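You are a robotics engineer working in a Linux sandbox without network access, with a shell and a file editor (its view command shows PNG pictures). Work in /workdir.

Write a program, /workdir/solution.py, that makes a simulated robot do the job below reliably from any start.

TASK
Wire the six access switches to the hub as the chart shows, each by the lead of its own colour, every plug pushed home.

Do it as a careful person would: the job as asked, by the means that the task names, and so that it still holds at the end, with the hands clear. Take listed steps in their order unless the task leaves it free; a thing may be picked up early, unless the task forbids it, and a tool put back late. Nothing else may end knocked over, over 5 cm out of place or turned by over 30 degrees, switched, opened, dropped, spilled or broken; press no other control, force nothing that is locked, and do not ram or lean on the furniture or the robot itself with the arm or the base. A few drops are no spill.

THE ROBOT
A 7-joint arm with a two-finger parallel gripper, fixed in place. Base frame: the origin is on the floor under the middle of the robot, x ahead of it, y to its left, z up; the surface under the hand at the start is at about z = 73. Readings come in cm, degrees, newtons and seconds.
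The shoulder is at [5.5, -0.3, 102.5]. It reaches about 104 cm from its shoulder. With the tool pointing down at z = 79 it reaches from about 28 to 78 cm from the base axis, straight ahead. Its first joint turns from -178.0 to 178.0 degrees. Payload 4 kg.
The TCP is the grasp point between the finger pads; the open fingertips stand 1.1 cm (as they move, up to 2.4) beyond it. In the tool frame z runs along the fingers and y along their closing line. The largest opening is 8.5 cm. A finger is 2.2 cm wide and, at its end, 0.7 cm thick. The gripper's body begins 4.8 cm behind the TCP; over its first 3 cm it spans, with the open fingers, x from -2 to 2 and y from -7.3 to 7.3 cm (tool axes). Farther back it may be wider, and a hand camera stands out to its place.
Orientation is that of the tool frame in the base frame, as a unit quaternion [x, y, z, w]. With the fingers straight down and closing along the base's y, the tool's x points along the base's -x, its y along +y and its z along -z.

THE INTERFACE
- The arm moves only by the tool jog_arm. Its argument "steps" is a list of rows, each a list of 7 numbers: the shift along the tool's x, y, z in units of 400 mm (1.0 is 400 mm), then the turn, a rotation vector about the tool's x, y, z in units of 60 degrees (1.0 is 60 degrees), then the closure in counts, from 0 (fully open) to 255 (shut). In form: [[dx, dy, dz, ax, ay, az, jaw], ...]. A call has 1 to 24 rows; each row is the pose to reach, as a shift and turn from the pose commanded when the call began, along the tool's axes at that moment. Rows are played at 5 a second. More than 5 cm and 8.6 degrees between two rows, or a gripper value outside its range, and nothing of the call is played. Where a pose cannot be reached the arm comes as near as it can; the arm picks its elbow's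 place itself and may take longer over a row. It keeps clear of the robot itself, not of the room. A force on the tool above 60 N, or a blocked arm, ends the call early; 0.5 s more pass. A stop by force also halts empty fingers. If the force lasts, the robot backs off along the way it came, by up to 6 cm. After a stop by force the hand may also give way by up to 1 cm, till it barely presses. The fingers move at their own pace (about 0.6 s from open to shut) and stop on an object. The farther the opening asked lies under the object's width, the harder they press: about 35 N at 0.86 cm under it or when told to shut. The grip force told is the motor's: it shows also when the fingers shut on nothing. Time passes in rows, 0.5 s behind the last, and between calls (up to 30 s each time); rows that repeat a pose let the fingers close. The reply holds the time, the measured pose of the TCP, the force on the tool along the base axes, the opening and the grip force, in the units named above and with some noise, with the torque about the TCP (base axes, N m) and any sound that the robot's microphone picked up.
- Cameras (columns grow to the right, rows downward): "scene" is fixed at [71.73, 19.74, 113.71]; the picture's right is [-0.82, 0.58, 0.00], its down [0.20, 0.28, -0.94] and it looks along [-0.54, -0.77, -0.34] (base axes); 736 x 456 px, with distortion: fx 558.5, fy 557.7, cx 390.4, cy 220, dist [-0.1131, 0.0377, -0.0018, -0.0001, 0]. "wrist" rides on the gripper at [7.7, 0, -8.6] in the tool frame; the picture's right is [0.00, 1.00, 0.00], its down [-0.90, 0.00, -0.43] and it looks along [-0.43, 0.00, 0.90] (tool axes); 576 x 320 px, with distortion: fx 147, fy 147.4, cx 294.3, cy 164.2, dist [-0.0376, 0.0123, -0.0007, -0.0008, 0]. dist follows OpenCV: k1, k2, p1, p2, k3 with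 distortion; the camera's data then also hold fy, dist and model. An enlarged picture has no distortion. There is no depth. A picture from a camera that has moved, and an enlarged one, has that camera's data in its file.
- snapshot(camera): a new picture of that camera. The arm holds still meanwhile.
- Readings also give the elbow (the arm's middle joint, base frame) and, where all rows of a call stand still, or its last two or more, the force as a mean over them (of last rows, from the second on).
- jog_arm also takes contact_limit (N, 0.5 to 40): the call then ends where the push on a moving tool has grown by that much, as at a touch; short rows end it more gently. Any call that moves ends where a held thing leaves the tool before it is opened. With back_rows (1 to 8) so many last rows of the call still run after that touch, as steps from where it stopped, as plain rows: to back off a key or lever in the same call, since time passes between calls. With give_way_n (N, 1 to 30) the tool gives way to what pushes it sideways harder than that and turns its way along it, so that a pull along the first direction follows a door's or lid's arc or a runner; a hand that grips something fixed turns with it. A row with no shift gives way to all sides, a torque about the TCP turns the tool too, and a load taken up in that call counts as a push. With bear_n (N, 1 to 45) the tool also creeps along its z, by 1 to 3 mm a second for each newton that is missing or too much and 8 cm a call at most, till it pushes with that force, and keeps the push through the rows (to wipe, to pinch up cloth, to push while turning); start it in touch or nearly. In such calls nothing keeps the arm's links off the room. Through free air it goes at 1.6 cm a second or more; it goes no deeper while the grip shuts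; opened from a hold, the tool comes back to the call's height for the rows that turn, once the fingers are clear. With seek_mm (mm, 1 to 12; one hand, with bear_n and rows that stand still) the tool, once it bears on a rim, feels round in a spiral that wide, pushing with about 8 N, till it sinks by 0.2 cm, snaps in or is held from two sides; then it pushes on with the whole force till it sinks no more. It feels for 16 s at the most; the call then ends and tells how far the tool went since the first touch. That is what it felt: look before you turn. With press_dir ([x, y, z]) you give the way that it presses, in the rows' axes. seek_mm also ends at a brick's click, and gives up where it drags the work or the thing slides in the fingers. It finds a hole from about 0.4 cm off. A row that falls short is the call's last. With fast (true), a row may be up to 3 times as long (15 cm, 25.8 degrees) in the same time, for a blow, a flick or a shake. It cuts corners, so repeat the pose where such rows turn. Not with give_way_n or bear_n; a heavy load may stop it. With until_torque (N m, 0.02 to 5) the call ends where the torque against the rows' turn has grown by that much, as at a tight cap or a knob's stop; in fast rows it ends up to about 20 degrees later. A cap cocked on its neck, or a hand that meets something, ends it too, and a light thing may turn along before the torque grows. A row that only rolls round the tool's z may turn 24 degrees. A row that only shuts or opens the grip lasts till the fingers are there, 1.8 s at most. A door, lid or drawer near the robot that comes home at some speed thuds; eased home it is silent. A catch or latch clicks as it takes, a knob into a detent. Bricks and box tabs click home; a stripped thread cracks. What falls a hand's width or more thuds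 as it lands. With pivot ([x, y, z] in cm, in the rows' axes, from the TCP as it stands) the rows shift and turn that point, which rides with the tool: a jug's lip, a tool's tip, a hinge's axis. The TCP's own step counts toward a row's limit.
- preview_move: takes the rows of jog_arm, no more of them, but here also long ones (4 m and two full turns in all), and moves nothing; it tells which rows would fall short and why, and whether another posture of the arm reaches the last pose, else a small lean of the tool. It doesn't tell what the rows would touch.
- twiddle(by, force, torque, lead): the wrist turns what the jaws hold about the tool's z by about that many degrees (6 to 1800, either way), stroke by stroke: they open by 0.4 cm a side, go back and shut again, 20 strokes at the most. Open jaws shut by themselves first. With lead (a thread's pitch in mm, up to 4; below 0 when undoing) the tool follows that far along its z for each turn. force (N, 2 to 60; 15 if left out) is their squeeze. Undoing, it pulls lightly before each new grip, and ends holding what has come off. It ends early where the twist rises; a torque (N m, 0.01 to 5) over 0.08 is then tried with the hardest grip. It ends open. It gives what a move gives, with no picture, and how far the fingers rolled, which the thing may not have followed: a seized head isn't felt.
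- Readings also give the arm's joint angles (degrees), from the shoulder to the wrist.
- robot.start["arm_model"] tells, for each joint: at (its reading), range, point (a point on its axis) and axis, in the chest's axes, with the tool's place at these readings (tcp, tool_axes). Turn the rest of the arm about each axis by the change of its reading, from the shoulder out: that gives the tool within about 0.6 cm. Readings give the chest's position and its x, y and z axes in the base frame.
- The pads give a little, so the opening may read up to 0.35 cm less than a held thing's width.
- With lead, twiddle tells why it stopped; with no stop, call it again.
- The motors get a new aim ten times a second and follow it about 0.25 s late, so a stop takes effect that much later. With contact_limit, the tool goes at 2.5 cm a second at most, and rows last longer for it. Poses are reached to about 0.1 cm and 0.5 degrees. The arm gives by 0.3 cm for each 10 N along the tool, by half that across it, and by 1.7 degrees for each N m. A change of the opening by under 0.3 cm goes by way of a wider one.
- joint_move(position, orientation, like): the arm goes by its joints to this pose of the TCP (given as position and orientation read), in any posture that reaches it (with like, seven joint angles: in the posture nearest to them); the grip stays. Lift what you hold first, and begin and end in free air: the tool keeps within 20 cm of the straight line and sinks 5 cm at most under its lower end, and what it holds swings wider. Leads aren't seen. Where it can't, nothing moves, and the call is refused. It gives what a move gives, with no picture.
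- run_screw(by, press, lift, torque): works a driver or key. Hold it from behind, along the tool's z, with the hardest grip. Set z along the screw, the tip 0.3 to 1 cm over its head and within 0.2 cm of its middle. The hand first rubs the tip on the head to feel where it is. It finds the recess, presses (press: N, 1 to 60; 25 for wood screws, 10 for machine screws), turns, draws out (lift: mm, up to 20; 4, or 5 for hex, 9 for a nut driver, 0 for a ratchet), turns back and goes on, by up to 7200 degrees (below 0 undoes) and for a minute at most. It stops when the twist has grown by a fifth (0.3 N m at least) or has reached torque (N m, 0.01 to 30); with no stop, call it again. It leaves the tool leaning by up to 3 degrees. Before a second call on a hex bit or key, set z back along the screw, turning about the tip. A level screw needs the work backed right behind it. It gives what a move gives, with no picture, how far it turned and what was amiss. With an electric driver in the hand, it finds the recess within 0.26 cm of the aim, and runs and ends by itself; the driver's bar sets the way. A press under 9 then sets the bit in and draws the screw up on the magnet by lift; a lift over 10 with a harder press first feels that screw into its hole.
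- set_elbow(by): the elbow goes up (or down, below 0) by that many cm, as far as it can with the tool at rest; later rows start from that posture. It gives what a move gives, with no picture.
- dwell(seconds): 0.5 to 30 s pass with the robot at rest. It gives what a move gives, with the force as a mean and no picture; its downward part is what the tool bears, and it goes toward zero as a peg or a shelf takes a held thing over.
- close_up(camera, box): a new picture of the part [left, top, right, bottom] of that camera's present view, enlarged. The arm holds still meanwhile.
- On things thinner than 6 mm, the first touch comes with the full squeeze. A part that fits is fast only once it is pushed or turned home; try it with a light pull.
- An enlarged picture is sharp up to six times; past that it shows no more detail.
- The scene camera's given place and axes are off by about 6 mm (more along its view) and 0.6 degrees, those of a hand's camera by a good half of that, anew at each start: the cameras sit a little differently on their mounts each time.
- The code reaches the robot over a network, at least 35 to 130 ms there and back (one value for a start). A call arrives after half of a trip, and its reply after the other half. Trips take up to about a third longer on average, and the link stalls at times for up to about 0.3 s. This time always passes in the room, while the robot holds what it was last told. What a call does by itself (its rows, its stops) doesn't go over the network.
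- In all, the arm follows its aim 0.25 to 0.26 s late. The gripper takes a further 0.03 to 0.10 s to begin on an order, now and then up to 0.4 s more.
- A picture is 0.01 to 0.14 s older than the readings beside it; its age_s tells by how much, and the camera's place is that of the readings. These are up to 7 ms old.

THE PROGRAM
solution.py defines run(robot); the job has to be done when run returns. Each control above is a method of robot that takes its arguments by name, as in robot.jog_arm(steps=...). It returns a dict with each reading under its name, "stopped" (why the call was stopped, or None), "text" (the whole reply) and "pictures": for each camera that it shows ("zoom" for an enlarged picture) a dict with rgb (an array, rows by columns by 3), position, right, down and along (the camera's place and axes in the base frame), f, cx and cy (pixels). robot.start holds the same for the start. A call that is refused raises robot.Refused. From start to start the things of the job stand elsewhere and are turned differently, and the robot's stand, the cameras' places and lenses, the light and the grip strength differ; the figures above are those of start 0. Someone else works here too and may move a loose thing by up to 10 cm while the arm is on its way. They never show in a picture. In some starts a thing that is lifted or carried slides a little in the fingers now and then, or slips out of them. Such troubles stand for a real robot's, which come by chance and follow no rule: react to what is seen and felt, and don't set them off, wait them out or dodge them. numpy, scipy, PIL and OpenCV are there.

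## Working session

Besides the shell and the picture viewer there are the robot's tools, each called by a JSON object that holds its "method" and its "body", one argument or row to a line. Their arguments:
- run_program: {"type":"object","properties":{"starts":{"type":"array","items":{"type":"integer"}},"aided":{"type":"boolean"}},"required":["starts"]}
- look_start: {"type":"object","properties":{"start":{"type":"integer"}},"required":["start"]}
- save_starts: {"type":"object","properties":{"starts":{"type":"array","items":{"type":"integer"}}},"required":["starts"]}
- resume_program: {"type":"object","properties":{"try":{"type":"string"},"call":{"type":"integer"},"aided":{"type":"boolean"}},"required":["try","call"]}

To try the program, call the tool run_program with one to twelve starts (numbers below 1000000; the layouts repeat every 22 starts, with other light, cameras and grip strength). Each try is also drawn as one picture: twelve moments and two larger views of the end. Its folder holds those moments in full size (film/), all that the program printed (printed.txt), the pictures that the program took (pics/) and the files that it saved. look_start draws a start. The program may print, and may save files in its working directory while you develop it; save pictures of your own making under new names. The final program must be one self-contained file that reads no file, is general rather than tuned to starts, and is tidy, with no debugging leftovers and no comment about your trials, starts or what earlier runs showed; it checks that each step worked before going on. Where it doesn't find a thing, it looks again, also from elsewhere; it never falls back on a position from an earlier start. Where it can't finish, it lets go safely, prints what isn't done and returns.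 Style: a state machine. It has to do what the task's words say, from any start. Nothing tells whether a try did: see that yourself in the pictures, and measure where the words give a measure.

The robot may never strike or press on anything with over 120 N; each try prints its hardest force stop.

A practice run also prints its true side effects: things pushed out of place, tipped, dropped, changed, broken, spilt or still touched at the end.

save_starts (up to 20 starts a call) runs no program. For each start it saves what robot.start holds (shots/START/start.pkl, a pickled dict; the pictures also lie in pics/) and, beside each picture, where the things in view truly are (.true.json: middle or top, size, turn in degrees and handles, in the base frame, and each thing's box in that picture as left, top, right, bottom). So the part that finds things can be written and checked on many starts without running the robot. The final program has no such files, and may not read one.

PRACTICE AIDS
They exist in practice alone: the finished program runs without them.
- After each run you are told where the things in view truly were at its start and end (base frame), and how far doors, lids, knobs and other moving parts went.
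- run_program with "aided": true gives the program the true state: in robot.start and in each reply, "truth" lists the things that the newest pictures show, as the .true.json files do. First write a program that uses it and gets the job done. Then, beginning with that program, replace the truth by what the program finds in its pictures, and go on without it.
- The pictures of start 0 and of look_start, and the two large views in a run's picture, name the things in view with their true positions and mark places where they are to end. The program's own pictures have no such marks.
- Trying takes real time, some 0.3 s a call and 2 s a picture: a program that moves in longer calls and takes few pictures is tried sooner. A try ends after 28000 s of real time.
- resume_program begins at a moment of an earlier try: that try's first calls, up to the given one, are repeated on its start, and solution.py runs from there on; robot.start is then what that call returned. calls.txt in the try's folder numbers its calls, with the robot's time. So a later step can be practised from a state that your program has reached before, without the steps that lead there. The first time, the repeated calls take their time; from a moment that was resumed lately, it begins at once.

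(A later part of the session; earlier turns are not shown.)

{"method": "run_program", "body": {
  "starts": [5,15,6]
}}

```text
start 5: the program ran to its end; ended at 41 s after 57 calls; force stops 0; side effects: none; picture: runs/009_start5/film.png
truly, at the start (base frame, cm): red lead middle [41.6, -27.8, 73.7]; red plug middle [50.7, -7.7, 73.6], turned 143.0 degrees; red plug middle [43.7, -49.8, 73.5], turned 18.0 degrees; yellow lead middle [63.1, -14.7, 73.3]; yellow plug middle [62.2, 8.6, 73.5], turned 2.0 degrees; yellow plug middle [63.8, -38.1, 73.5], turned -179.0 degrees; green lead middle [44.6, -18.3, 74.2]; green plug middle [53.5, 2.6, 73.5], turned 172.0 degrees; green plug middle [29.9, -35.4, 74.1], turned -128.0 degrees; blue lead middle [53.4, -28.0, 73.3]; blue plug middle [53.4, -4.6, 73.5], turned 169.0 degrees; blue plug middle [53.4, -51.3, 73.5], turned 9.0 degrees; orange lead middle [47.3, -18.9, 73.4]; orange plug middle [46.6, 4.1, 73.5], turned -10.0 degrees; orange plug middle [49.3, -41.9, 73.5], turned 176.0 degrees; purple lead middle [58.1, -30.4, 73.3]
truly, at the end (base frame, cm): red lead middle [41.6, -27.8, 73.7]; red plug middle [50.7, -7.7, 73.6], turned 143.0 degrees; red plug middle [43.7, -49.8, 73.5], turned 18.0 degrees; yellow lead middle [63.1, -14.7, 73.3]; yellow plug middle [62.2, 8.6, 73.5], turned 2.0 degrees; yellow plug middle [63.8, -38.1, 73.5], turned -179.0 degrees; green lead middle [44.6, -18.3, 74.2]; green plug middle [53.5, 2.6, 73.5], turned 172.0 degrees; green plug middle [29.9, -35.4, 74.1], turned -128.0 degrees; blue lead middle [53.4, -28.0, 73.3]; blue plug middle [53.4, -4.6, 73.5], turned 169.0 degrees; blue plug middle [53.4, -51.3, 73.5], turned 9.0 degrees; orange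 lead middle [47.3, -18.9, 73.4]; orange plug middle [46.6, 4.1, 73.5], turned -10.0 degrees; orange plug middle [49.3, -41.9, 73.5], turned 176.0 degrees; purple lead middle [58.1, -30.4, 73.3]
True [-42.4  -1.6   4.2 111.3  -7.8  63.5  49.1]
[-42.4  -1.6   4.2 111.3  -7.8  63.5  48.9] [  4.66   0.38 144.59] 0.49407100677490234
6
[ 0.148 -0.146 -0.471] [ 0.216  0.159 -0.001] 57 0.012641637019856653 0.02871808873668607
sockets [[34.976439969020674, -13.475746799502442, 75.56528641704134], [34.974709044542315, -16.87574635889954, 75.56528641704134], [34.972978120063964, -20.275745918296636, 75.56528641704134], [34.97124719558561, -23.67574547769373, 75.56528641704134], [34.96951627110726, -27.075745037090826, 75.56528641704134], [34.9677853466289, -30.475744596487925, 75.56528641704134], [37.475575001676155, 9.021415253087401, 74.9864845336968], [37.45879266379214, -45.483396068654834, 74.9864845336968], [37.47537516581786, 1.5211043615894355, 74.9864845336968], [37.471611465612476, -5.968901405000288, 74.9864845336968], [37.46261239776705, -37.98284301031371, 74.9864845336968], [37.45184230424388, -52.98441295722934, 74.9864845336968]]
mount [0.1484676099452714, -0.146075128684952, -0.470734219315344, 0.0037625429972522224, 0.0027726087882958645, -2.5234241746631074e-05]
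[[ -8.5    -5.1    -1.7     1.7     5.1     8.5   -30.998  23.506 -23.498 -16.008  16.006  31.007]
 [ -0.     -0.     -0.     -0.     -0.     -0.      2.488   2.499   2.491   2.491   2.499   2.496]
 [  2.6     2.6     2.6     2.6     2.6     2.6     2.021   2.021   2.021   2.021   2.021   2.021]] 72.96528641704134
True True [ 71.  -53.5  66.3 119.   67.5  42.8 -26.6]
{0: 1, 2: 3, 3: 0, 4: 2, 1: 5, 5: 4}
{0: 1, 2: 3, 3: 0, 4: 2, 1: 5, 5: 4}
chart [66.47706558796988, -10.640078889520643, 73.86528641704135, -86.31250940432686]
0.0 True [ 74.4 -33.6  52.3 125.1  35.   66.7 -35.7]
0.0 True [115.3 -46.3 100.2  73.9  44.5  98.1  -6.7]
0.0 True [ 68.4 -51.9  80.1  95.1  48.6  80.3  11.5]
8.648739337921143
2.6606786251068115 [2, 2, 2, 2, 2, 2]
43.2310688495636

start 15: the program ran to its end; ended at 44 s after 56 calls; force stops 0; side effects: none; picture: runs/009_start15/film.png
truly, at the start (base frame, cm): red lead middle [38.7, -20.3, 74.3]; red plug middle [55.7, -31.0, 73.5], turned -86.0 degrees; red plug middle [30.4, -2.2, 68.8], turned 51.0 degrees; yellow lead middle [28.1, -62.2, 73.3]; yellow plug middle [45.6, -46.7, 73.5], turned -48.0 degrees; yellow plug middle [10.5, -77.5, 73.5], turned 131.0 degrees; green lead middle [18.3, -46.2, 74.6]; green plug middle [14.5, -26.6, 73.9], turned 32.0 degrees; green plug middle [7.4, -65.0, 73.5], turned 138.0 degrees; blue lead middle [26.6, -55.4, 73.3]; blue plug middle [38.9, -36.1, 73.5], turned 156.0 degrees; blue plug middle [10.6, -72.3, 73.5], turned 90.0 degrees; orange lead middle [31.7, -38.5, 73.3]; orange plug middle [46.5, -20.4, 73.5], turned 131.0 degrees; orange plug middle [16.9, -56.5, 73.5], turned 129.0 degrees; purple lead middle [32.7, -47.1, 73.5]
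truly, at the end (base frame, cm): red lead middle [38.7, -20.3, 74.3]; red plug middle [55.7, -31.0, 73.5], turned -86.0 degrees; red plug middle [30.4, -2.2, 68.8], turned 51.0 degrees; yellow lead middle [28.1, -62.2, 73.3]; yellow plug middle [45.6, -46.7, 73.5], turned -48.0 degrees; yellow plug middle [10.5, -77.5, 73.5], turned 131.0 degrees; green lead middle [18.3, -46.2, 74.6]; green plug middle [14.5, -26.6, 73.9], turned 32.0 degrees; green plug middle [7.4, -65.0, 73.5], turned 138.0 degrees; blue lead middle [26.6, -55.4, 73.3]; blue plug middle [38.9, -36.1, 73.5], turned 156.0 degrees; blue plug middle [10.6, -72.3, 73.5], turned 90.0 degrees; orange lead middle [31.7, -38.5, 73.3]; orange plug middle [46.5, -20.4, 73.5], turned 131.0 degrees; orange plug middle [16.9, -56.5, 73.5], turned 129.0 degrees; purple lead middle [32.7, -47.1, 73.5]
True [-32.8  -3.1  33.5 112.1  -1.9  61.1  20.4]
[-32.7  -3.   33.4 112.2  -1.8  61.1  20.1] [  4.31   0.52 144.38] 1.0147953033447266
6
[ 0.421 -0.133 -0.445] [ 0.06   0.03  -0.199] 56 0.012882116693843348 0.022544763791539114
sockets [[25.758504902099936, -30.80198471458561, 75.51970030294383], [23.35386410476438, -33.20566993436573, 75.51970030294383], [20.949223307428824, -35.60935515414585, 75.51970030294383], [18.544582510093264, -38.01304037392598, 75.51970030294383], [16.139941712757707, -40.416725593706104, 75.51970030294383], [13.735300915422151, -42.82041081348623, 75.51970030294383], [43.44455006616015, -16.67594582521057, 74.96288466112502], [4.897133023553592, -55.19695831854185, 74.96288466112502], [38.14237408017424, -21.976429628802475, 74.96288466112502], [32.836432980676555, -27.27647636717619, 74.96288466112502], [10.199224787511547, -49.89796452864236, 74.96288466112502], [-0.4036553421491822, -60.498309913952404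, 74.96288466112502]]
mount [0.4205328079376825, -0.13274550258074247, -0.44471721169049433, 0.0010458476748270848, 0.0005167607846390018, -0.0034656082645474324]
[[ -8.5    -5.1    -1.7     1.7     5.1     8.5   -30.995  23.501 -23.498 -15.998  16.004  30.997]
 [  0.     -0.     -0.      0.      0.      0.      2.513   2.505   2.513   2.51    2.506   2.507]
 [  2.6     2.6     2.6     2.6     2.6     2.6     2.043   2.043   2.043   2.043   2.043   2.043]] 72.91970030294384
True True [-66.8   6.   11.4 115.  -62.7  28.9  81.5]
{0: 1, 2: 3, 3: 0, 4: 2, 1: 5, 5: 4}
None
chart [43.97955932385409, -57.1589104011545, 73.81970030294384, -129.52572008840093]
0.0 True [-47.   -2.8  -3.4 116.8   0.3  51.8  -1.6]
0.0 True [-62.3  33.    1.1  62.3   0.4  88.6  18.5]
0.0 True [-91.5  16.4   3.8  94.2 -13.1  61.1  55.5]
9.84817099571228
2.234531879425049 [1, 2, 2, 2, 2, 2]
46.37266182899475

start 6: the program crashed; ended at 9 s after 5 calls; force stops 0; side effects: none; picture: runs/009_start6/film.png
truly, at the start (base frame, cm): red lead middle [49.8, -32.8, 73.5]; red plug middle [50.4, -9.5, 73.5], turned -174.0 degrees; red plug middle [46.8, -55.9, 73.5], turned -14.0 degrees; yellow lead middle [62.8, -25.5, 73.3]; yellow plug middle [59.8, -2.3, 73.5], turned 8.0 degrees; yellow plug middle [65.6, -48.6, 73.5], turned -173.0 degrees; green lead middle [42.4, -26.3, 73.3]; green plug middle [41.5, -3.0, 73.5], turned 15.0 degrees; green plug middle [43.3, -49.6, 73.5], turned 165.0 degrees; blue lead middle [49.5, -44.2, 73.3]; blue plug middle [51.9, -21.0, 73.5], turned 141.0 degrees; blue plug middle [46.8, -67.4, 73.5], turned 3.0 degrees; orange lead middle [47.8, -24.8, 73.3]; orange plug middle [48.9, -1.6, 73.5], turned -1.0 degrees; orange plug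 middle [47.4, -48.0, 73.5], turned 177.0 degrees; purple lead middle [56.4, -41.5, 73.3]
truly, at the end (base frame, cm): red lead middle [49.8, -32.8, 73.5]; red plug middle [50.4, -9.5, 73.5], turned -174.0 degrees; red plug middle [46.8, -55.9, 73.5], turned -14.0 degrees; yellow lead middle [62.8, -25.5, 73.3]; yellow plug middle [59.8, -2.3, 73.5], turned 8.0 degrees; yellow plug middle [65.6, -48.6, 73.5], turned -173.0 degrees; green lead middle [42.4, -26.3, 73.3]; green plug middle [41.5, -3.0, 73.5], turned 15.0 degrees; green plug middle [43.3, -49.6, 73.5], turned 165.0 degrees; blue lead middle [49.5, -44.2, 73.3]; blue plug middle [51.9, -21.0, 73.5], turned 141.0 degrees; blue plug middle [46.8, -67.4, 73.5], turned 3.0 degrees; orange lead middle [47.8, -24.8, 73.3]; orange plug middle [48.9, -1.6, 73.5], turned -1.0 degrees; orange plug middle [47.4, -48.0, 73.5], turned 177.0 degrees; purple lead middle [56.4, -41.5, 73.3]
True [ 61.5 -18.2 108.  101.1  10.9  66.8  44. ]
[ 64.9 -15.5 114.7 101.2   7.   66.2  48.4] [  2.82 -10.29 143.47] 0.5599973201751709
4
Traceback (most recent call last):
  File "solution.py", line 829, in run
    caps=find_caps(arm.snapshot(),TABLE_Z); print(len(caps)); P=np.array([caps[k] for k in range(6)]); mid=P.mean(0)
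                                                                          ~~~~^^^
KeyError: 1
```

```bash
cd /workdir && ls && ls runs src && wc -l src/* && cat src/a_core.py src/b_arm.py
```

```text
base.py
cal0.pkl
cam.py
dev.py
kin.py
mont.py
pics
runs
shots
solution.py
src
start0
t1.py
t2.py
t3.py
t4.py
t5.py
t6.py
v
runs:
002_start1
004_start0
005_start0
006_start0
007_start0
008_start0
008_start15
008_start2
008_start5
009_start15
009_start5
009_start6

src:
a_core.py
b_arm.py
c_row.py
d_chart.py
e_leads.py
x_collect.py
  185 src/a_core.py
  191 src/b_arm.py
  159 src/c_row.py
   82 src/d_chart.py
  201 src/e_leads.py
   46 src/x_collect.py
  864 total
"""Wires six access switches to their hub as the chart shows.

A state machine: find the row of switches, measure the sockets (which also calibrates the hand
camera), read the chart, then, plug by plug: survey the leads, pick a plug up with the hand leaning,
stand it upright over its socket, push it home and check it.  Units are cm, degrees and newtons.
"""
from dataclasses import dataclass, field

import cv2
import numpy as np
from scipy.ndimage import map_coordinates
from scipy.optimize import least_squares, linear_sum_assignment, minimize
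from scipy.spatial import cKDTree
from scipy.spatial.transform import Rotation

UP = np.array([0.0, 0.0, 1.0])
COLOURS = ("red", "orange", "yellow", "green", "blue", "purple")
HUES = ((-22, 13), (13, 38), (38, 78), (95, 172), (207, 243), (250, 312))

# Sizes of the things.
TABLE_Z = 73.0
HUB_HEIGHT, HUB_PITCH, HUB_DISC = 2.6, 3.4, 0.76
CAP_HEIGHT, CAP_RADIUS, CAP_TO_SOCKET = 2.3, 3.0, 4.3
BLOCK_HEIGHT, RING_OUTER, RING_INNER = 2.0, 0.85, 0.5
BARREL_RADIUS, BARREL_LENGTH, RELIEF_LENGTH, PIN_LENGTH = 0.55, 2.7, 1.0, 1.4
CABLE_RADIUS, CABLE_LENGTH = 0.2, 42.0
CHART_WIDTH, CHART_HEIGHT, CHART_LEAN, CHART_FOOT = 43.0, 29.7, 30.0, 0.9
CHART_TOP_ROW, CHART_PITCH, CHART_DISC_X, CHART_LINE_END_X, CHART_BOX_X = 22.0, 3.865, -17.1, 2.45, 4.55

# Sizes of the robot.
UPPER_ARM, FOREARM, HAND_LENGTH = 42.1, 31.4, 31.0

# The numerals 1 to 6 as the chart prints them, row by row, 2 mm to a mark.
NUMERALS = (
    "........ ...###.. ..####.. ..####.. ...###.. ...###.. ...###.. "
    "...###.. ...###.. ...###.. ...###.. ...###.. ...###.. ........",
    "........ .#####.. .######. .##..##. .##..##. .##.###. ....###. "
    "...###.. ...##... ..###... .###.... .######. .######. ........",
    "........ ..####.. .######. .##..##. .....##. ....###. ...####. "
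    "....###. .....##. .##..##. .##..##. .######. .######. ........",
    "........ ...####. ..#####. ..#####. ..#####. ..#####. .##.###. "
    ".##.###. .##.###. #######. ######## ....###. ....###. ........",
    "........ .######. .######. .##..... .#####.. .######. .######. "
    ".....##. .....##. .##..##. .##..##. .######. .######. ........",
    "........ ..####.. .######. .##..##. .##..... .##..... .######. "
    ".######. .##..##. .##..##. .##..##. .######. ..####.. ........",
)


# ---------------------------------------------------------------- geometry

def unit(v):
    v = np.asarray(v, float)
    return v / np.linalg.norm(v, axis=-1, keepdims=True)


def wrap(angle):
    return (angle + 180.0) % 360.0 - 180.0


def heading(v):
    return float(np.degrees(np.arctan2(v[1], v[0])))


def level(yaw):
    return np.array([np.cos(np.radians(yaw)), np.sin(np.radians(yaw)), 0.0])


def turn(axis, angle):
    return Rotation.from_rotvec(np.radians(angle) * np.asarray(axis, float)).as_matrix()


def angle_between(a, b):
    return float(np.degrees(np.arccos(np.clip(unit(a) @ unit(b), -1, 1))))


def tool_axes(yaw, tilt):
    """The camera's side of the hand faces `yaw`; the fingers lean that way by `tilt`."""
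    x = level(yaw)
    return np.column_stack([x, np.cross(-UP, x), -UP]) @ turn([0, 1, 0], tilt)


def yaw_and_tilt(axes):
    yaw = heading([-axes[1, 1], axes[0, 1]])
    return yaw, float(np.degrees(np.arctan2(axes[:, 2] @ level(yaw), -axes[2, 2])))


def disc(radius):
    n = int(radius)
    rows, cols = np.mgrid[-n:n + 1, -n:n + 1]
    return (np.hypot(rows, cols) <= radius).astype(np.uint8)


class Sheet:
    """A rectangle of a plane, sampled as a picture: columns run along `across`, rows along `along`."""

    def __init__(self, origin, across, along, span_across, span_along, step):
        self.across, self.along, self.step = np.asarray(across), np.asarray(along), step
        self.corner = origin + span_across[0] * self.across + span_along[0] * self.along
        self.shape = (int(round((span_along[1] - span_along[0]) / step)) + 1,
                      int(round((span_across[1] - span_across[0]) / step)) + 1)

    @classmethod
    def around(cls, centre, half, step):
        return cls(np.asarray(centre, float), level(0), level(90), (-half, half), (-half, half), step)

    def point(self, col, row):
        return self.corner + self.step * (np.multiply.outer(col, self.across) + np.multiply.outer(row, self.along))

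    def grid(self):
        rows, cols = np.indices(self.shape)
        return self.point(cols, rows)


# ---------------------------------------------------------------- pictures

def colour_labels(rgb):
    """For each pixel the index of its lead colour, or -1."""
    hue, sat, value = cv2.split(cv2.cvtColor(rgb.astype(np.float32) / 255, cv2.COLOR_RGB2HSV))
    hue = (hue + 30) % 360 - 30
    labels = np.full(hue.shape, -1, np.int8)
    for index, (low, high) in enumerate(HUES):
        floor = {"blue": 0.47, "green": 0.36, "purple": 0.36}.get(COLOURS[index], 0.44)
        labels[(hue >= low) & (hue < high) & (sat > floor) & (sat * value > 0.09)] = index
    return labels


class View:
    """A picture with its camera.  `mount` corrects the camera's place: a shift and a turn in its own axes."""

    def __init__(self, picture, mount=None):
        self.rgb = picture["rgb"]
        self.told_place = np.array(picture["position"], float)
        self.told_axes = np.array([picture["right"], picture["down"], picture["along"]], float)
        self.focal = np.array([picture["f"], picture.get("fy", picture["f"])], float)
        self.centre = np.array([picture["cx"], picture["cy"]], float)
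        self.dist = np.array(picture.get("dist", np.zeros(5)), float)
        self.size = np.array(self.rgb.shape[1::-1])
        self._labels = None
        self.correct(np.zeros(6) if mount is None else mount)

    def correct(self, mount):
        self.place = self.told_place + mount[:3] @ self.told_axes
        self.axes = Rotation.from_rotvec(mount[3:]).as_matrix() @ self.told_axes

    @property
    def labels(self):
        if self._labels is None:
            self._labels = colour_labels(cv2.GaussianBlur(self.rgb, (0, 0), 0.6))
        return self._labels

    def project(self, points):
        q = (np.asarray(points) - self.place) @ self.axes.T
        xy = np.clip(q[..., :2] / np.maximum(q[..., 2:], 1e-3), -4, 4)
        if self.dist.any():
            k1, k2, p1, p2, k3 = self.dist
            x, y = xy[..., 0], xy[..., 1]
            r2 = x * x + y * y
            gain = 1 + r2 * (k1 + r2 * (k2 + r2 * k3))
            xy = np.stack([x * gain + 2 * p1 * x * y + p2 * (r2 + 2 * x * x),
                           y * gain + p1 * (r2 + 2 * y * y) + 2 * p2 * x * y], -1)
        return xy * self.focal + self.centre

    def sees(self, points, margin=0):
        pixels = self.project(points)
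        return ((pixels >= margin) & (pixels <= self.size - 1 - margin)).all(-1)

    def scale(self, point):
        """Pixels for each cm at that point."""
        return self.focal[0] / ((point - self.place) @ self.axes[2])

    def rays(self, pixels):
        """Directions through pixels of a picture without distortion."""
        return np.column_stack([(pixels - self.centre) / self.focal, np.ones(len(pixels))]) @ self.axes

    def lookup(self, image, points, outside):
        """The values of an image of this view's size at these points."""
        pixels = np.rint(self.project(points)).astype(int)
        inside = ((pixels >= 0) & (pixels < self.size)).all(-1)
        pixels[~inside] = 0
        return np.where(inside, image[pixels[..., 1], pixels[..., 0]], outside)

    def sample(self, points, image=None):
        pixels = self.project(points).astype(np.float32)
        return cv2.remap(self.rgb if image is None else image, pixels[..., 0], pixels[..., 1], cv2.INTER_LINEAR)
# ---------------------------------------------------------------- the arm

@dataclass
class Pose:
    """A pose of the TCP.  The yaw is not wrapped, so it also says which way round the wrist turns."""
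    place: np.ndarray
    yaw: float
    tilt: float

    @property
    def axes(self):
        return tool_axes(self.yaw, self.tilt)

    def shifted(self, by):
        return Pose(self.place + by, self.yaw, self.tilt)

    def towards(self, other, share):
        return Pose(self.place + share * (other.place - self.place),
                    self.yaw + share * (other.yaw - self.yaw), self.tilt + share * (other.tilt - self.tilt))

    def to_base(self, points):
        return self.place + np.asarray(points) @ self.axes.T

    def to_tool(self, points):
        return (np.asarray(points) - self.place) @ self.axes


def path_through(poses, step, twist):
    """Poses along a route, at most `step` cm and `twist` degrees apart; the first is left out."""
    path = []
    for a, b in zip(poses, poses[1:]):
        need = max(np.linalg.norm(b.place - a.place) / step, np.hypot(b.yaw - a.yaw, b.tilt - a.tilt) / twist)
        count = max(1, int(np.ceil(need)))
        path += [a.towards(b, k / count) for k in range(1, count + 1)]
    return path


class Arm:
    """Moves the hand and takes the hand camera's pictures."""

    def __init__(self, robot):
        self.robot = robot
        self.mount = np.zeros(6)
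        self.heard = ""
        self.shoulder = np.array(robot.start["chest position"]) + [robot.start["arm_model"]["point"][0][0], 0, 0]
        self.pose = None
        self.note(robot.start)
        self.jaw = self.counts(self.width)
        self.wide = View(robot.start["pictures"]["wrist"])
        self.lens_place = self.axes.T @ (self.wide.told_place - self.pose.place)
        self.lens_axes = self.wide.told_axes @ self.axes

    def note(self, reply):
        place = np.array(reply["position"], float)
        self.axes = Rotation.from_quat(reply["orientation"]).as_matrix()
        yaw, tilt = yaw_and_tilt(self.axes)
        self.joints = np.array(reply["joint angles"], float)
        near = self.bearing(place) + self.joints[6]
        self.pose = Pose(place, near + wrap(yaw - near), tilt)
        self.width = reply["grip_width"]
        self.force = np.array(reply.get("mean force", reply["contact_force"]), float)
        self.elbow = np.array(reply["elbow"], float)
        self.heard += " ".join(line for line in reply["text"].splitlines() if line.startswith("heard"))
        return reply

    @staticmethod
    def counts(width):
        return float(np.clip(255 * (1 - width / 8.5), 0, 255))

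    def bearing(self, place):
        return heading(place - self.shoulder)

    def facing(self, place, yaw, tilt):
        """The pose with this yaw that keeps the last joint nearest the middle of its range."""
        out = self.bearing(place)
        return Pose(np.asarray(place, float), out + wrap(yaw - out), tilt)

    def strain(self, pose):
        """How near the arm is to its limits at this pose: 0 at ease, 1 and more out of reach."""
        pointing = pose.axes[:, 2]
        span = pose.place - HAND_LENGTH * pointing - self.shoulder
        length = np.linalg.norm(span)
        if not 24.5 < length < UPPER_ARM + FOREARM - 0.5:
            return 2.0
        span /= length
        bend = np.arccos((FOREARM ** 2 + length ** 2 - UPPER_ARM ** 2) / (2 * FOREARM * length))
        side = unit(np.cross(span, UP))
        swing = np.radians(np.arange(-60, 61, 10))
        forearm = np.cos(bend) * span - np.sin(bend) * (np.outer(np.cos(swing), np.cross(side, span))
                                                        + np.outer(np.sin(swing), side))
        wrist = np.degrees(np.arccos(np.clip(forearm @ pointing, -1, 1))).min()
        return max(0.0, (wrist - 95) / 19, (length - 64) / 8, (33 - length) / 7,
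                   (abs(pose.yaw - self.bearing(pose.place)) - 130) / 60)

    def rows(self, poses):
        rows = []
        for pose in poses:
            shift = self.axes.T @ (pose.place - self.pose.place) / 40
            spin = Rotation.from_matrix(self.axes.T @ pose.axes).as_rotvec(degrees=True) / 60
            rows.append([*map(float, shift), *map(float, spin), self.jaw])
        return rows

    def can_follow(self, *route):
        poses = path_through([self.pose, *route], 25, 35)
        if len(poses) > 24:
            poses = path_through([self.pose, *route], 60, 70)
        try:
            return "would fall short" not in self.robot.preview_move(steps=self.rows(poses))["text"]
        except self.robot.Refused:
            return False

    def go(self, *route, step=4.0, twist=8.0, limit=None):
        """Follows a route; True if the hand got to its end.  With `limit` it stops at a push of that many N."""
        path = path_through([self.pose, *route], step, twist)
        options = {} if limit is None else {"contact_limit": limit}
        while path:
            part, path = path[:20], path[20:]
            reply = self.note(self.robot.jog_arm(steps=self.rows(part), **options))
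            if reply["stopped"] or not self.is_at(part[-1], 0.7, 3.0):
                return False
        return True

    def is_at(self, pose, distance, angle):
        twist = np.degrees(Rotation.from_matrix(self.axes.T @ pose.axes).magnitude())
        return np.linalg.norm(pose.place - self.pose.place) <= distance and twist <= angle

    def grip(self, width):
        self.jaw = self.counts(width)
        self.note(self.robot.jog_arm(steps=[[0.0] * 6 + [self.jaw]] * 2))

    def raise_elbow(self):
        try:
            self.note(self.robot.set_elbow(by=30))
        except self.robot.Refused:
            pass

    def aimed_at(self, target, yaw, tilt, distance, above_axis=12.0):
        """The pose from which the camera sees `target` that far off, a little above its axis and the fingers."""
        sight = unit(self.lens_axes[2] - np.tan(np.radians(above_axis)) * self.lens_axes[1])
        return self.facing(target - tool_axes(yaw, tilt) @ (self.lens_place + distance * sight), yaw, tilt)

    def snapshot(self):
        return View(self.robot.snapshot(camera="wrist")["pictures"]["wrist"], self.mount)

    def wide_view(self):
        """The hand camera's present field of view, with no new picture."""
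        self.wide.told_place = self.pose.place + self.axes @ self.lens_place
        self.wide.told_axes = self.lens_axes @ self.axes.T
        self.wide.correct(self.mount)
        return self.wide

    def close_up(self, points):
        """An enlarged picture that holds these points."""
        return View(zoom_on(self.robot, "wrist", self.wide_view(), points), self.mount)

    def mosaic(self, points, zoom=2.4):
        """Enlarged pictures that cover these points, joined into one."""
        wide = self.wide_view()
        pixels = np.clip(wide.project(points), 0, wide.size)
        low, high = pixels.min(0), pixels.max(0)
        counts = np.maximum(np.ceil((high - low) * zoom / wide.size - 0.15), 1).astype(int)
        step = (high - low) / counts
        tiles = [enlarge(self.robot, "wrist", wide.size, low + step * cell - 3, low + step * cell + step + 3)
                 for cell in np.ndindex(*counts)]
        focal = zoom * wide.focal[0]
        corners = np.array([(np.array([[0, 0], wide.size]) - [t["cx"], t["cy"]]) * focal / t["f"] for t in tiles])
        centre = -corners[:, 0].min(0)
        width, height = (corners[:, 1].max(0) + centre).astype(int)
        rgb = np.zeros((height, width, 3), np.uint8)
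        for tile in sorted(tiles, key=lambda t: t["f"]):
            gain = focal / tile["f"]
            warp = np.array([[gain, 0, centre[0] - gain * tile["cx"]], [0, gain, centre[1] - gain * tile["cy"]]])
            cv2.warpAffine(tile["rgb"], warp, (width, height), rgb, cv2.INTER_LINEAR, cv2.BORDER_TRANSPARENT)
        return View({**tiles[-1], "rgb": rgb, "f": focal, "cx": centre[0], "cy": centre[1]}, self.mount)


def enlarge(robot, camera, size, low, high):
    half = size / 2 * np.clip(np.max((high - low) / size), 1 / 6, 1)
    middle = np.clip((low + high) / 2, half, size - half)
    box = [int(round(edge)) for edge in (*(middle - half), *(middle + half))]
    return robot.close_up(camera=camera, box=box)["pictures"]["zoom"]


def zoom_on(robot, camera, wide, points):
    pixels = np.clip(wide.project(points), 0, wide.size)
    return enlarge(robot, camera, wide.size, pixels.min(0), pixels.max(0))


def box_around(points, margin):
    """Points that span the given ones and a margin on the level."""
    return np.concatenate([np.atleast_2d(points) + margin * level(yaw) for yaw in range(0, 360, 45)])
```

```bash
cd /workdir && cat src/c_row.py src/d_chart.py
```

```text
# ---------------------------------------------------------------- the switches and the hub

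def find_caps(view, table_z):
    """The switches' caps in a picture: {colour index: centre}."""
    sheet = Sheet.around([0, 0, table_z + CAP_HEIGHT], 90, 0.3)
    flat = view.sample(sheet.grid())
    labels = colour_labels(flat)
    brightness = flat.max(2)
    around = np.radians(np.arange(0, 360, 10))
    caps = {}
    for colour in range(len(COLOURS)):
        mask = cv2.morphologyEx((labels == colour).astype(np.uint8), cv2.MORPH_CLOSE, disc(3))
        mask = cv2.morphologyEx(mask, cv2.MORPH_OPEN, disc(5))
        best = 0.0
        for contour in cv2.findContours(mask, cv2.RETR_EXTERNAL, cv2.CHAIN_APPROX_NONE)[0]:
            (col, row), sides, _ = cv2.minAreaRect(contour)
            short, long = sorted(np.multiply(sides, sheet.step))
            if not (1.4 * CAP_RADIUS < short < 2.5 * CAP_RADIUS and long < 3.2 * CAP_RADIUS):
                continue
            reach = np.linspace(1.15, 1.5, 4)[:, None] * CAP_RADIUS / sheet.step
            rim = map_coordinates(brightness, [row + reach * np.sin(around), col + reach * np.cos(around)], order=0)
            dark = np.mean(((rim > 0) & (rim < 0.5 * brightness[int(row), int(col)] + 15)).any(0))
            if dark > max(best, 0.25):
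                best, caps[colour] = dark, sheet.point(col, row)
    return in_line(caps)


def in_line(points):
    """The largest subset of a dict of points that lies in one row."""
    best = {}
    for a in points.values():
        for b in points.values():
            if 5 < np.linalg.norm(b - a) < 75:
                normal = np.cross(UP, unit(b - a))
                row = {k: p for k, p in points.items()
                       if abs((p - a) @ normal) < 4 and np.linalg.norm(p - (a + b) / 2) < 70}
                best = max(best, row, key=len)
    return best


def socket_contrast(flat, colour):
    """What stands out at a socket: darkness on the hub (colour None), colourfulness on a switch."""
    flat = flat.astype(np.float32)
    if colour is None:
        return -flat.mean(2)
    return flat.max(2) - flat.min(2)


def socket_response(view, sheet, colour):
    """How much each place of the sheet looks like the middle of a socket."""
    grid = sheet.grid()
    flat = view.sample(grid)
    outer, inner = (HUB_DISC, -1.0) if colour is None else (RING_OUTER, RING_INNER)
    half = int(round((outer + 0.3) / sheet.step))
    radius = np.hypot(*np.mgrid[-half:half + 1, -half:half + 1]) * sheet.step
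    pattern = np.clip(np.minimum(outer - radius, radius - inner) / sheet.step, -1, 1).astype(np.float32)
    contrast = socket_contrast(flat, colour)
    response = np.pad(cv2.matchTemplate(contrast, pattern, cv2.TM_CCOEFF_NORMED), half)
    response[cv2.erode(view.sees(grid).astype(np.uint8), disc(half)) == 0] = 0
    if colour is not None:
        own = cv2.blur((colour_labels(flat) == colour).astype(np.float32), (2 * half, 2 * half))
        response[own < 0.08] = 0
    return response, contrast


def find_socket(view, guess, colour, search):
    """The middle of the socket near `guess`, on the level of `guess`, or None."""
    sheet = Sheet.around(guess, search + 1.3, 0.04)
    response, contrast = socket_response(view, sheet, colour)
    row, col = np.unravel_index(response.argmax(), response.shape)
    if response[row, col] < 0.45:
        return None
    middle = np.array([col, row], float)
    spokes = np.array([level(yaw)[:2] for yaw in np.arange(0, 360, 7.5)])
    radii = ((HUB_DISC if colour is None else RING_OUTER) + np.arange(-0.2, 0.201, 0.01)) / sheet.step
    design = np.column_stack([spokes, np.ones(len(spokes))])
    for _ in range(2):
        places = middle + spokes[:, None] * radii[:, None]
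        drop = np.maximum(-np.diff(map_coordinates(contrast, [places[..., 1], places[..., 0]], order=1)), 0) ** 3
        edge = drop @ (radii[1:] + radii[:-1]) / 2 / (drop.sum(1) + 1e-9)
        fit = least_squares(lambda x: design @ x - edge, [0, 0, radii.mean()], loss="cauchy", f_scale=0.3)
        middle += fit.x[:2]
    return sheet.point(*middle) if np.mean(np.abs(fit.fun) < 0.6) > 0.6 else None


def find_hub(view, middle, across):
    """Rough places of the six hub sockets, in order along `across`, or None."""
    best, sockets = 0.4, None
    for skew in (-3, -1.5, 0, 1.5, 3):
        axis = turn(UP, skew) @ across
        sheet = Sheet(middle, axis, np.cross(UP, axis), (-16, 16), (-6, 6), HUB_PITCH / 35)
        response = cv2.dilate(socket_response(view, sheet, None)[0], np.ones((3, 7), np.uint8))
        width = response.shape[1] - 5 * 35
        total = np.mean([response[:, 35 * k:35 * k + width] for k in range(6)], 0)
        row, col = np.unravel_index(cv2.blur(total, (5, 3)).argmax(), total.shape)
        if total[row, col] > best:
            best, sockets = total[row, col], sheet.point(col + 35 * np.arange(6), np.full(6, row))
    return sockets


class Bench:
    """The sockets: 0 to 5 are the hub's, in the order of their numbers; 6 to 11 the switches', by colour."""

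    def __init__(self, sockets, caps):
        self.sockets = np.array(sockets, float)
        self.caps = np.array(caps, float)
        self.sightings = []

    @property
    def table_z(self):
        return self.sockets[0, 2] - HUB_HEIGHT

    @property
    def across(self):
        return unit(self.sockets[5] - self.sockets[0])

    @property
    def away(self):
        return np.cross(UP, self.across)

    @property
    def origin(self):
        return self.sockets[:6].mean(0) - HUB_HEIGHT * UP

    def point(self, across, away, up=0.0):
        return self.origin + across * self.across + away * self.away + up * UP

    def local(self, points):
        return (np.asarray(points) - self.origin) @ np.column_stack([self.across, self.away, UP])

    def look(self, view, search):
        """Notes every socket that this picture shows well."""
        for index, socket in enumerate(self.sockets):
            if view.sees(socket, 15) and view.scale(socket) > 8 and unit(view.place - socket)[2] > 0.55:
                found = find_socket(view, socket, None if index < 6 else index - 6, search)
                if found is not None:
                    self.sightings.append((index, view, view.project(found)))

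    def adjust(self, mount):
        """Fits the sockets and the camera's mount to all sightings; returns the mount and the misses in cm."""
        def unpack(x):
            hub = x[6:9] + np.outer(np.arange(6) - 2.5, HUB_PITCH * level(x[9]))
            return np.vstack([hub, np.column_stack([x[11:].reshape(6, 2), np.full(6, x[8] + x[10])])])

        def misses(x):
            sockets = unpack(x)
            for view in {view for _, view, _ in self.sightings}:
                view.correct(x[:6])
            return np.array([(view.project(sockets[i]) - pixel) / view.scale(sockets[i])
                             for i, view, pixel in self.sightings])

        step_down = BLOCK_HEIGHT - HUB_HEIGHT
        start = np.r_[mount, self.sockets[:6].mean(0), heading(self.across), step_down, self.sockets[6:, :2].ravel()]
        expected = np.r_[np.zeros(6), start[6:]]
        spread = np.r_[[0.4] * 3, [0.008] * 3, [3.0] * 4, 0.3, [3.0] * 12]
        fit = least_squares(lambda x: np.r_[misses(x).ravel() / 0.015, 0.7 * (x - expected) / spread], start,
                            loss="soft_l1", f_scale=2.0, x_scale=spread)
        self.sockets = unpack(fit.x)
        return fit.x[:6], np.linalg.norm(misses(fit.x), axis=1)
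# ---------------------------------------------------------------- the chart

class Chart:
    """The leaning card: where it stands, and which hub socket it gives each colour."""

    def __init__(self, foot, yaw, lean=CHART_LEAN):
        self.foot, self.across = np.asarray(foot, float), level(yaw)
        self.upward = turn(self.across, -lean) @ UP
        self.normal = np.cross(self.across, self.upward)
        self.wiring = None

    def point(self, across, up):
        return self.foot + np.multiply.outer(across, self.across) + np.multiply.outer(up, self.upward)

    def marks(self):
        """The middle of each row's disc and the end of its line, from the top row down."""
        heights = CHART_TOP_ROW - CHART_PITCH * np.arange(6)
        return np.stack([self.point(np.full(6, x), heights) for x in (CHART_DISC_X, CHART_LINE_END_X)], 1)

    def clearance(self, points):
        """Distance to the card, with the space behind it counted as part of it."""
        offset = np.asarray(points) - self.foot
        front = offset @ self.normal
        outside = [np.abs(offset @ self.across) - CHART_WIDTH / 2, offset @ self.upward - CHART_HEIGHT,
                   np.maximum(front, -front - 16)]
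        return np.linalg.norm(np.maximum(outside, 0), axis=0) + np.minimum(np.max(outside, 0), 0)

    def numeral_scores(self, view, row):
        """How well the numeral in a row's box matches each of 1 to 6."""
        middle = self.point(CHART_BOX_X, CHART_TOP_ROW - CHART_PITCH * row)
        sheet = Sheet(middle, self.across, -self.upward, (-1.6, 1.6), (-1.9, 1.9), 0.1)
        ink = -view.sample(sheet.grid()).astype(np.float32).mean(2)
        scores = []
        for glyph in NUMERALS:
            pattern = np.array([[mark == "#" for mark in line] for line in glyph.split()], np.float32)
            pattern = cv2.GaussianBlur(cv2.resize(pattern, None, fx=2, fy=2), (0, 0), 0.7)
            scores.append(cv2.matchTemplate(ink, pattern, cv2.TM_CCOEFF_NORMED).max())
        return scores


def chart_rows(view):
    """For each colour seen as a disc with a line to its right: the pixels of the disc and of the line's end."""
    rows = {}
    for colour in range(len(COLOURS)):
        mask = cv2.morphologyEx((view.labels == colour).astype(np.uint8), cv2.MORPH_CLOSE, np.ones((1, 7), np.uint8))
        count, parts, stats, _ = cv2.connectedComponentsWithStats(mask)
        for part in sorted(range(1, count), key=lambda k: -stats[k, cv2.CC_STAT_WIDTH])[:6]:
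            shape = (parts == part).astype(np.uint8)
            depth = cv2.distanceTransform(shape, cv2.DIST_L2, 5)
            middle = np.argwhere(depth > 0.6 * depth.max()).mean(0)[::-1]
            pixels = np.argwhere(shape)[:, ::-1]
            end = pixels[pixels[:, 0] == pixels[:, 0].max()].mean(0)
            if depth.max() > 4 and 7 < (end[0] - middle[0]) / depth.max() < 24 \
                    and middle[0] - pixels[:, 0].min() < 2.5 * depth.max() and len(pixels) < 16 * depth.max() ** 2:
                rows[colour] = (middle, end)
                break
    return rows


def read_chart(view, bench):
    """The chart as this picture shows it, or None if it can't be read for certain."""
    rows = chart_rows(view)
    if len(rows) < len(COLOURS):
        return None
    colours = sorted(rows, key=lambda colour: rows[colour][0][1])
    pixels = np.array([rows[colour] for colour in colours])

    def chart_at(x):
        return Chart([x[0], x[1], bench.table_z + CHART_FOOT], x[2], x[3])

    start = [*bench.point(0, 32)[:2], heading(bench.across), CHART_LEAN]
    fit = least_squares(lambda x: np.r_[(view.project(chart_at(x).marks()) - pixels).ravel(), x[3] - CHART_LEAN],
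                        start, loss="soft_l1")
    if np.median(np.abs(fit.fun)) > 2:
        return None
    chart = chart_at(fit.x)
    scores = np.array([chart.numeral_scores(view, row) for row in range(6)])
    numerals = linear_sum_assignment(-scores)[1]
    if scores[np.arange(6), numerals].min() < 0.6 or np.sum(scores.argmax(1) == numerals) < 5:
        return None
    chart.wiring = {colour: int(numeral) for colour, numeral in zip(colours, numerals)}
    return chart
```

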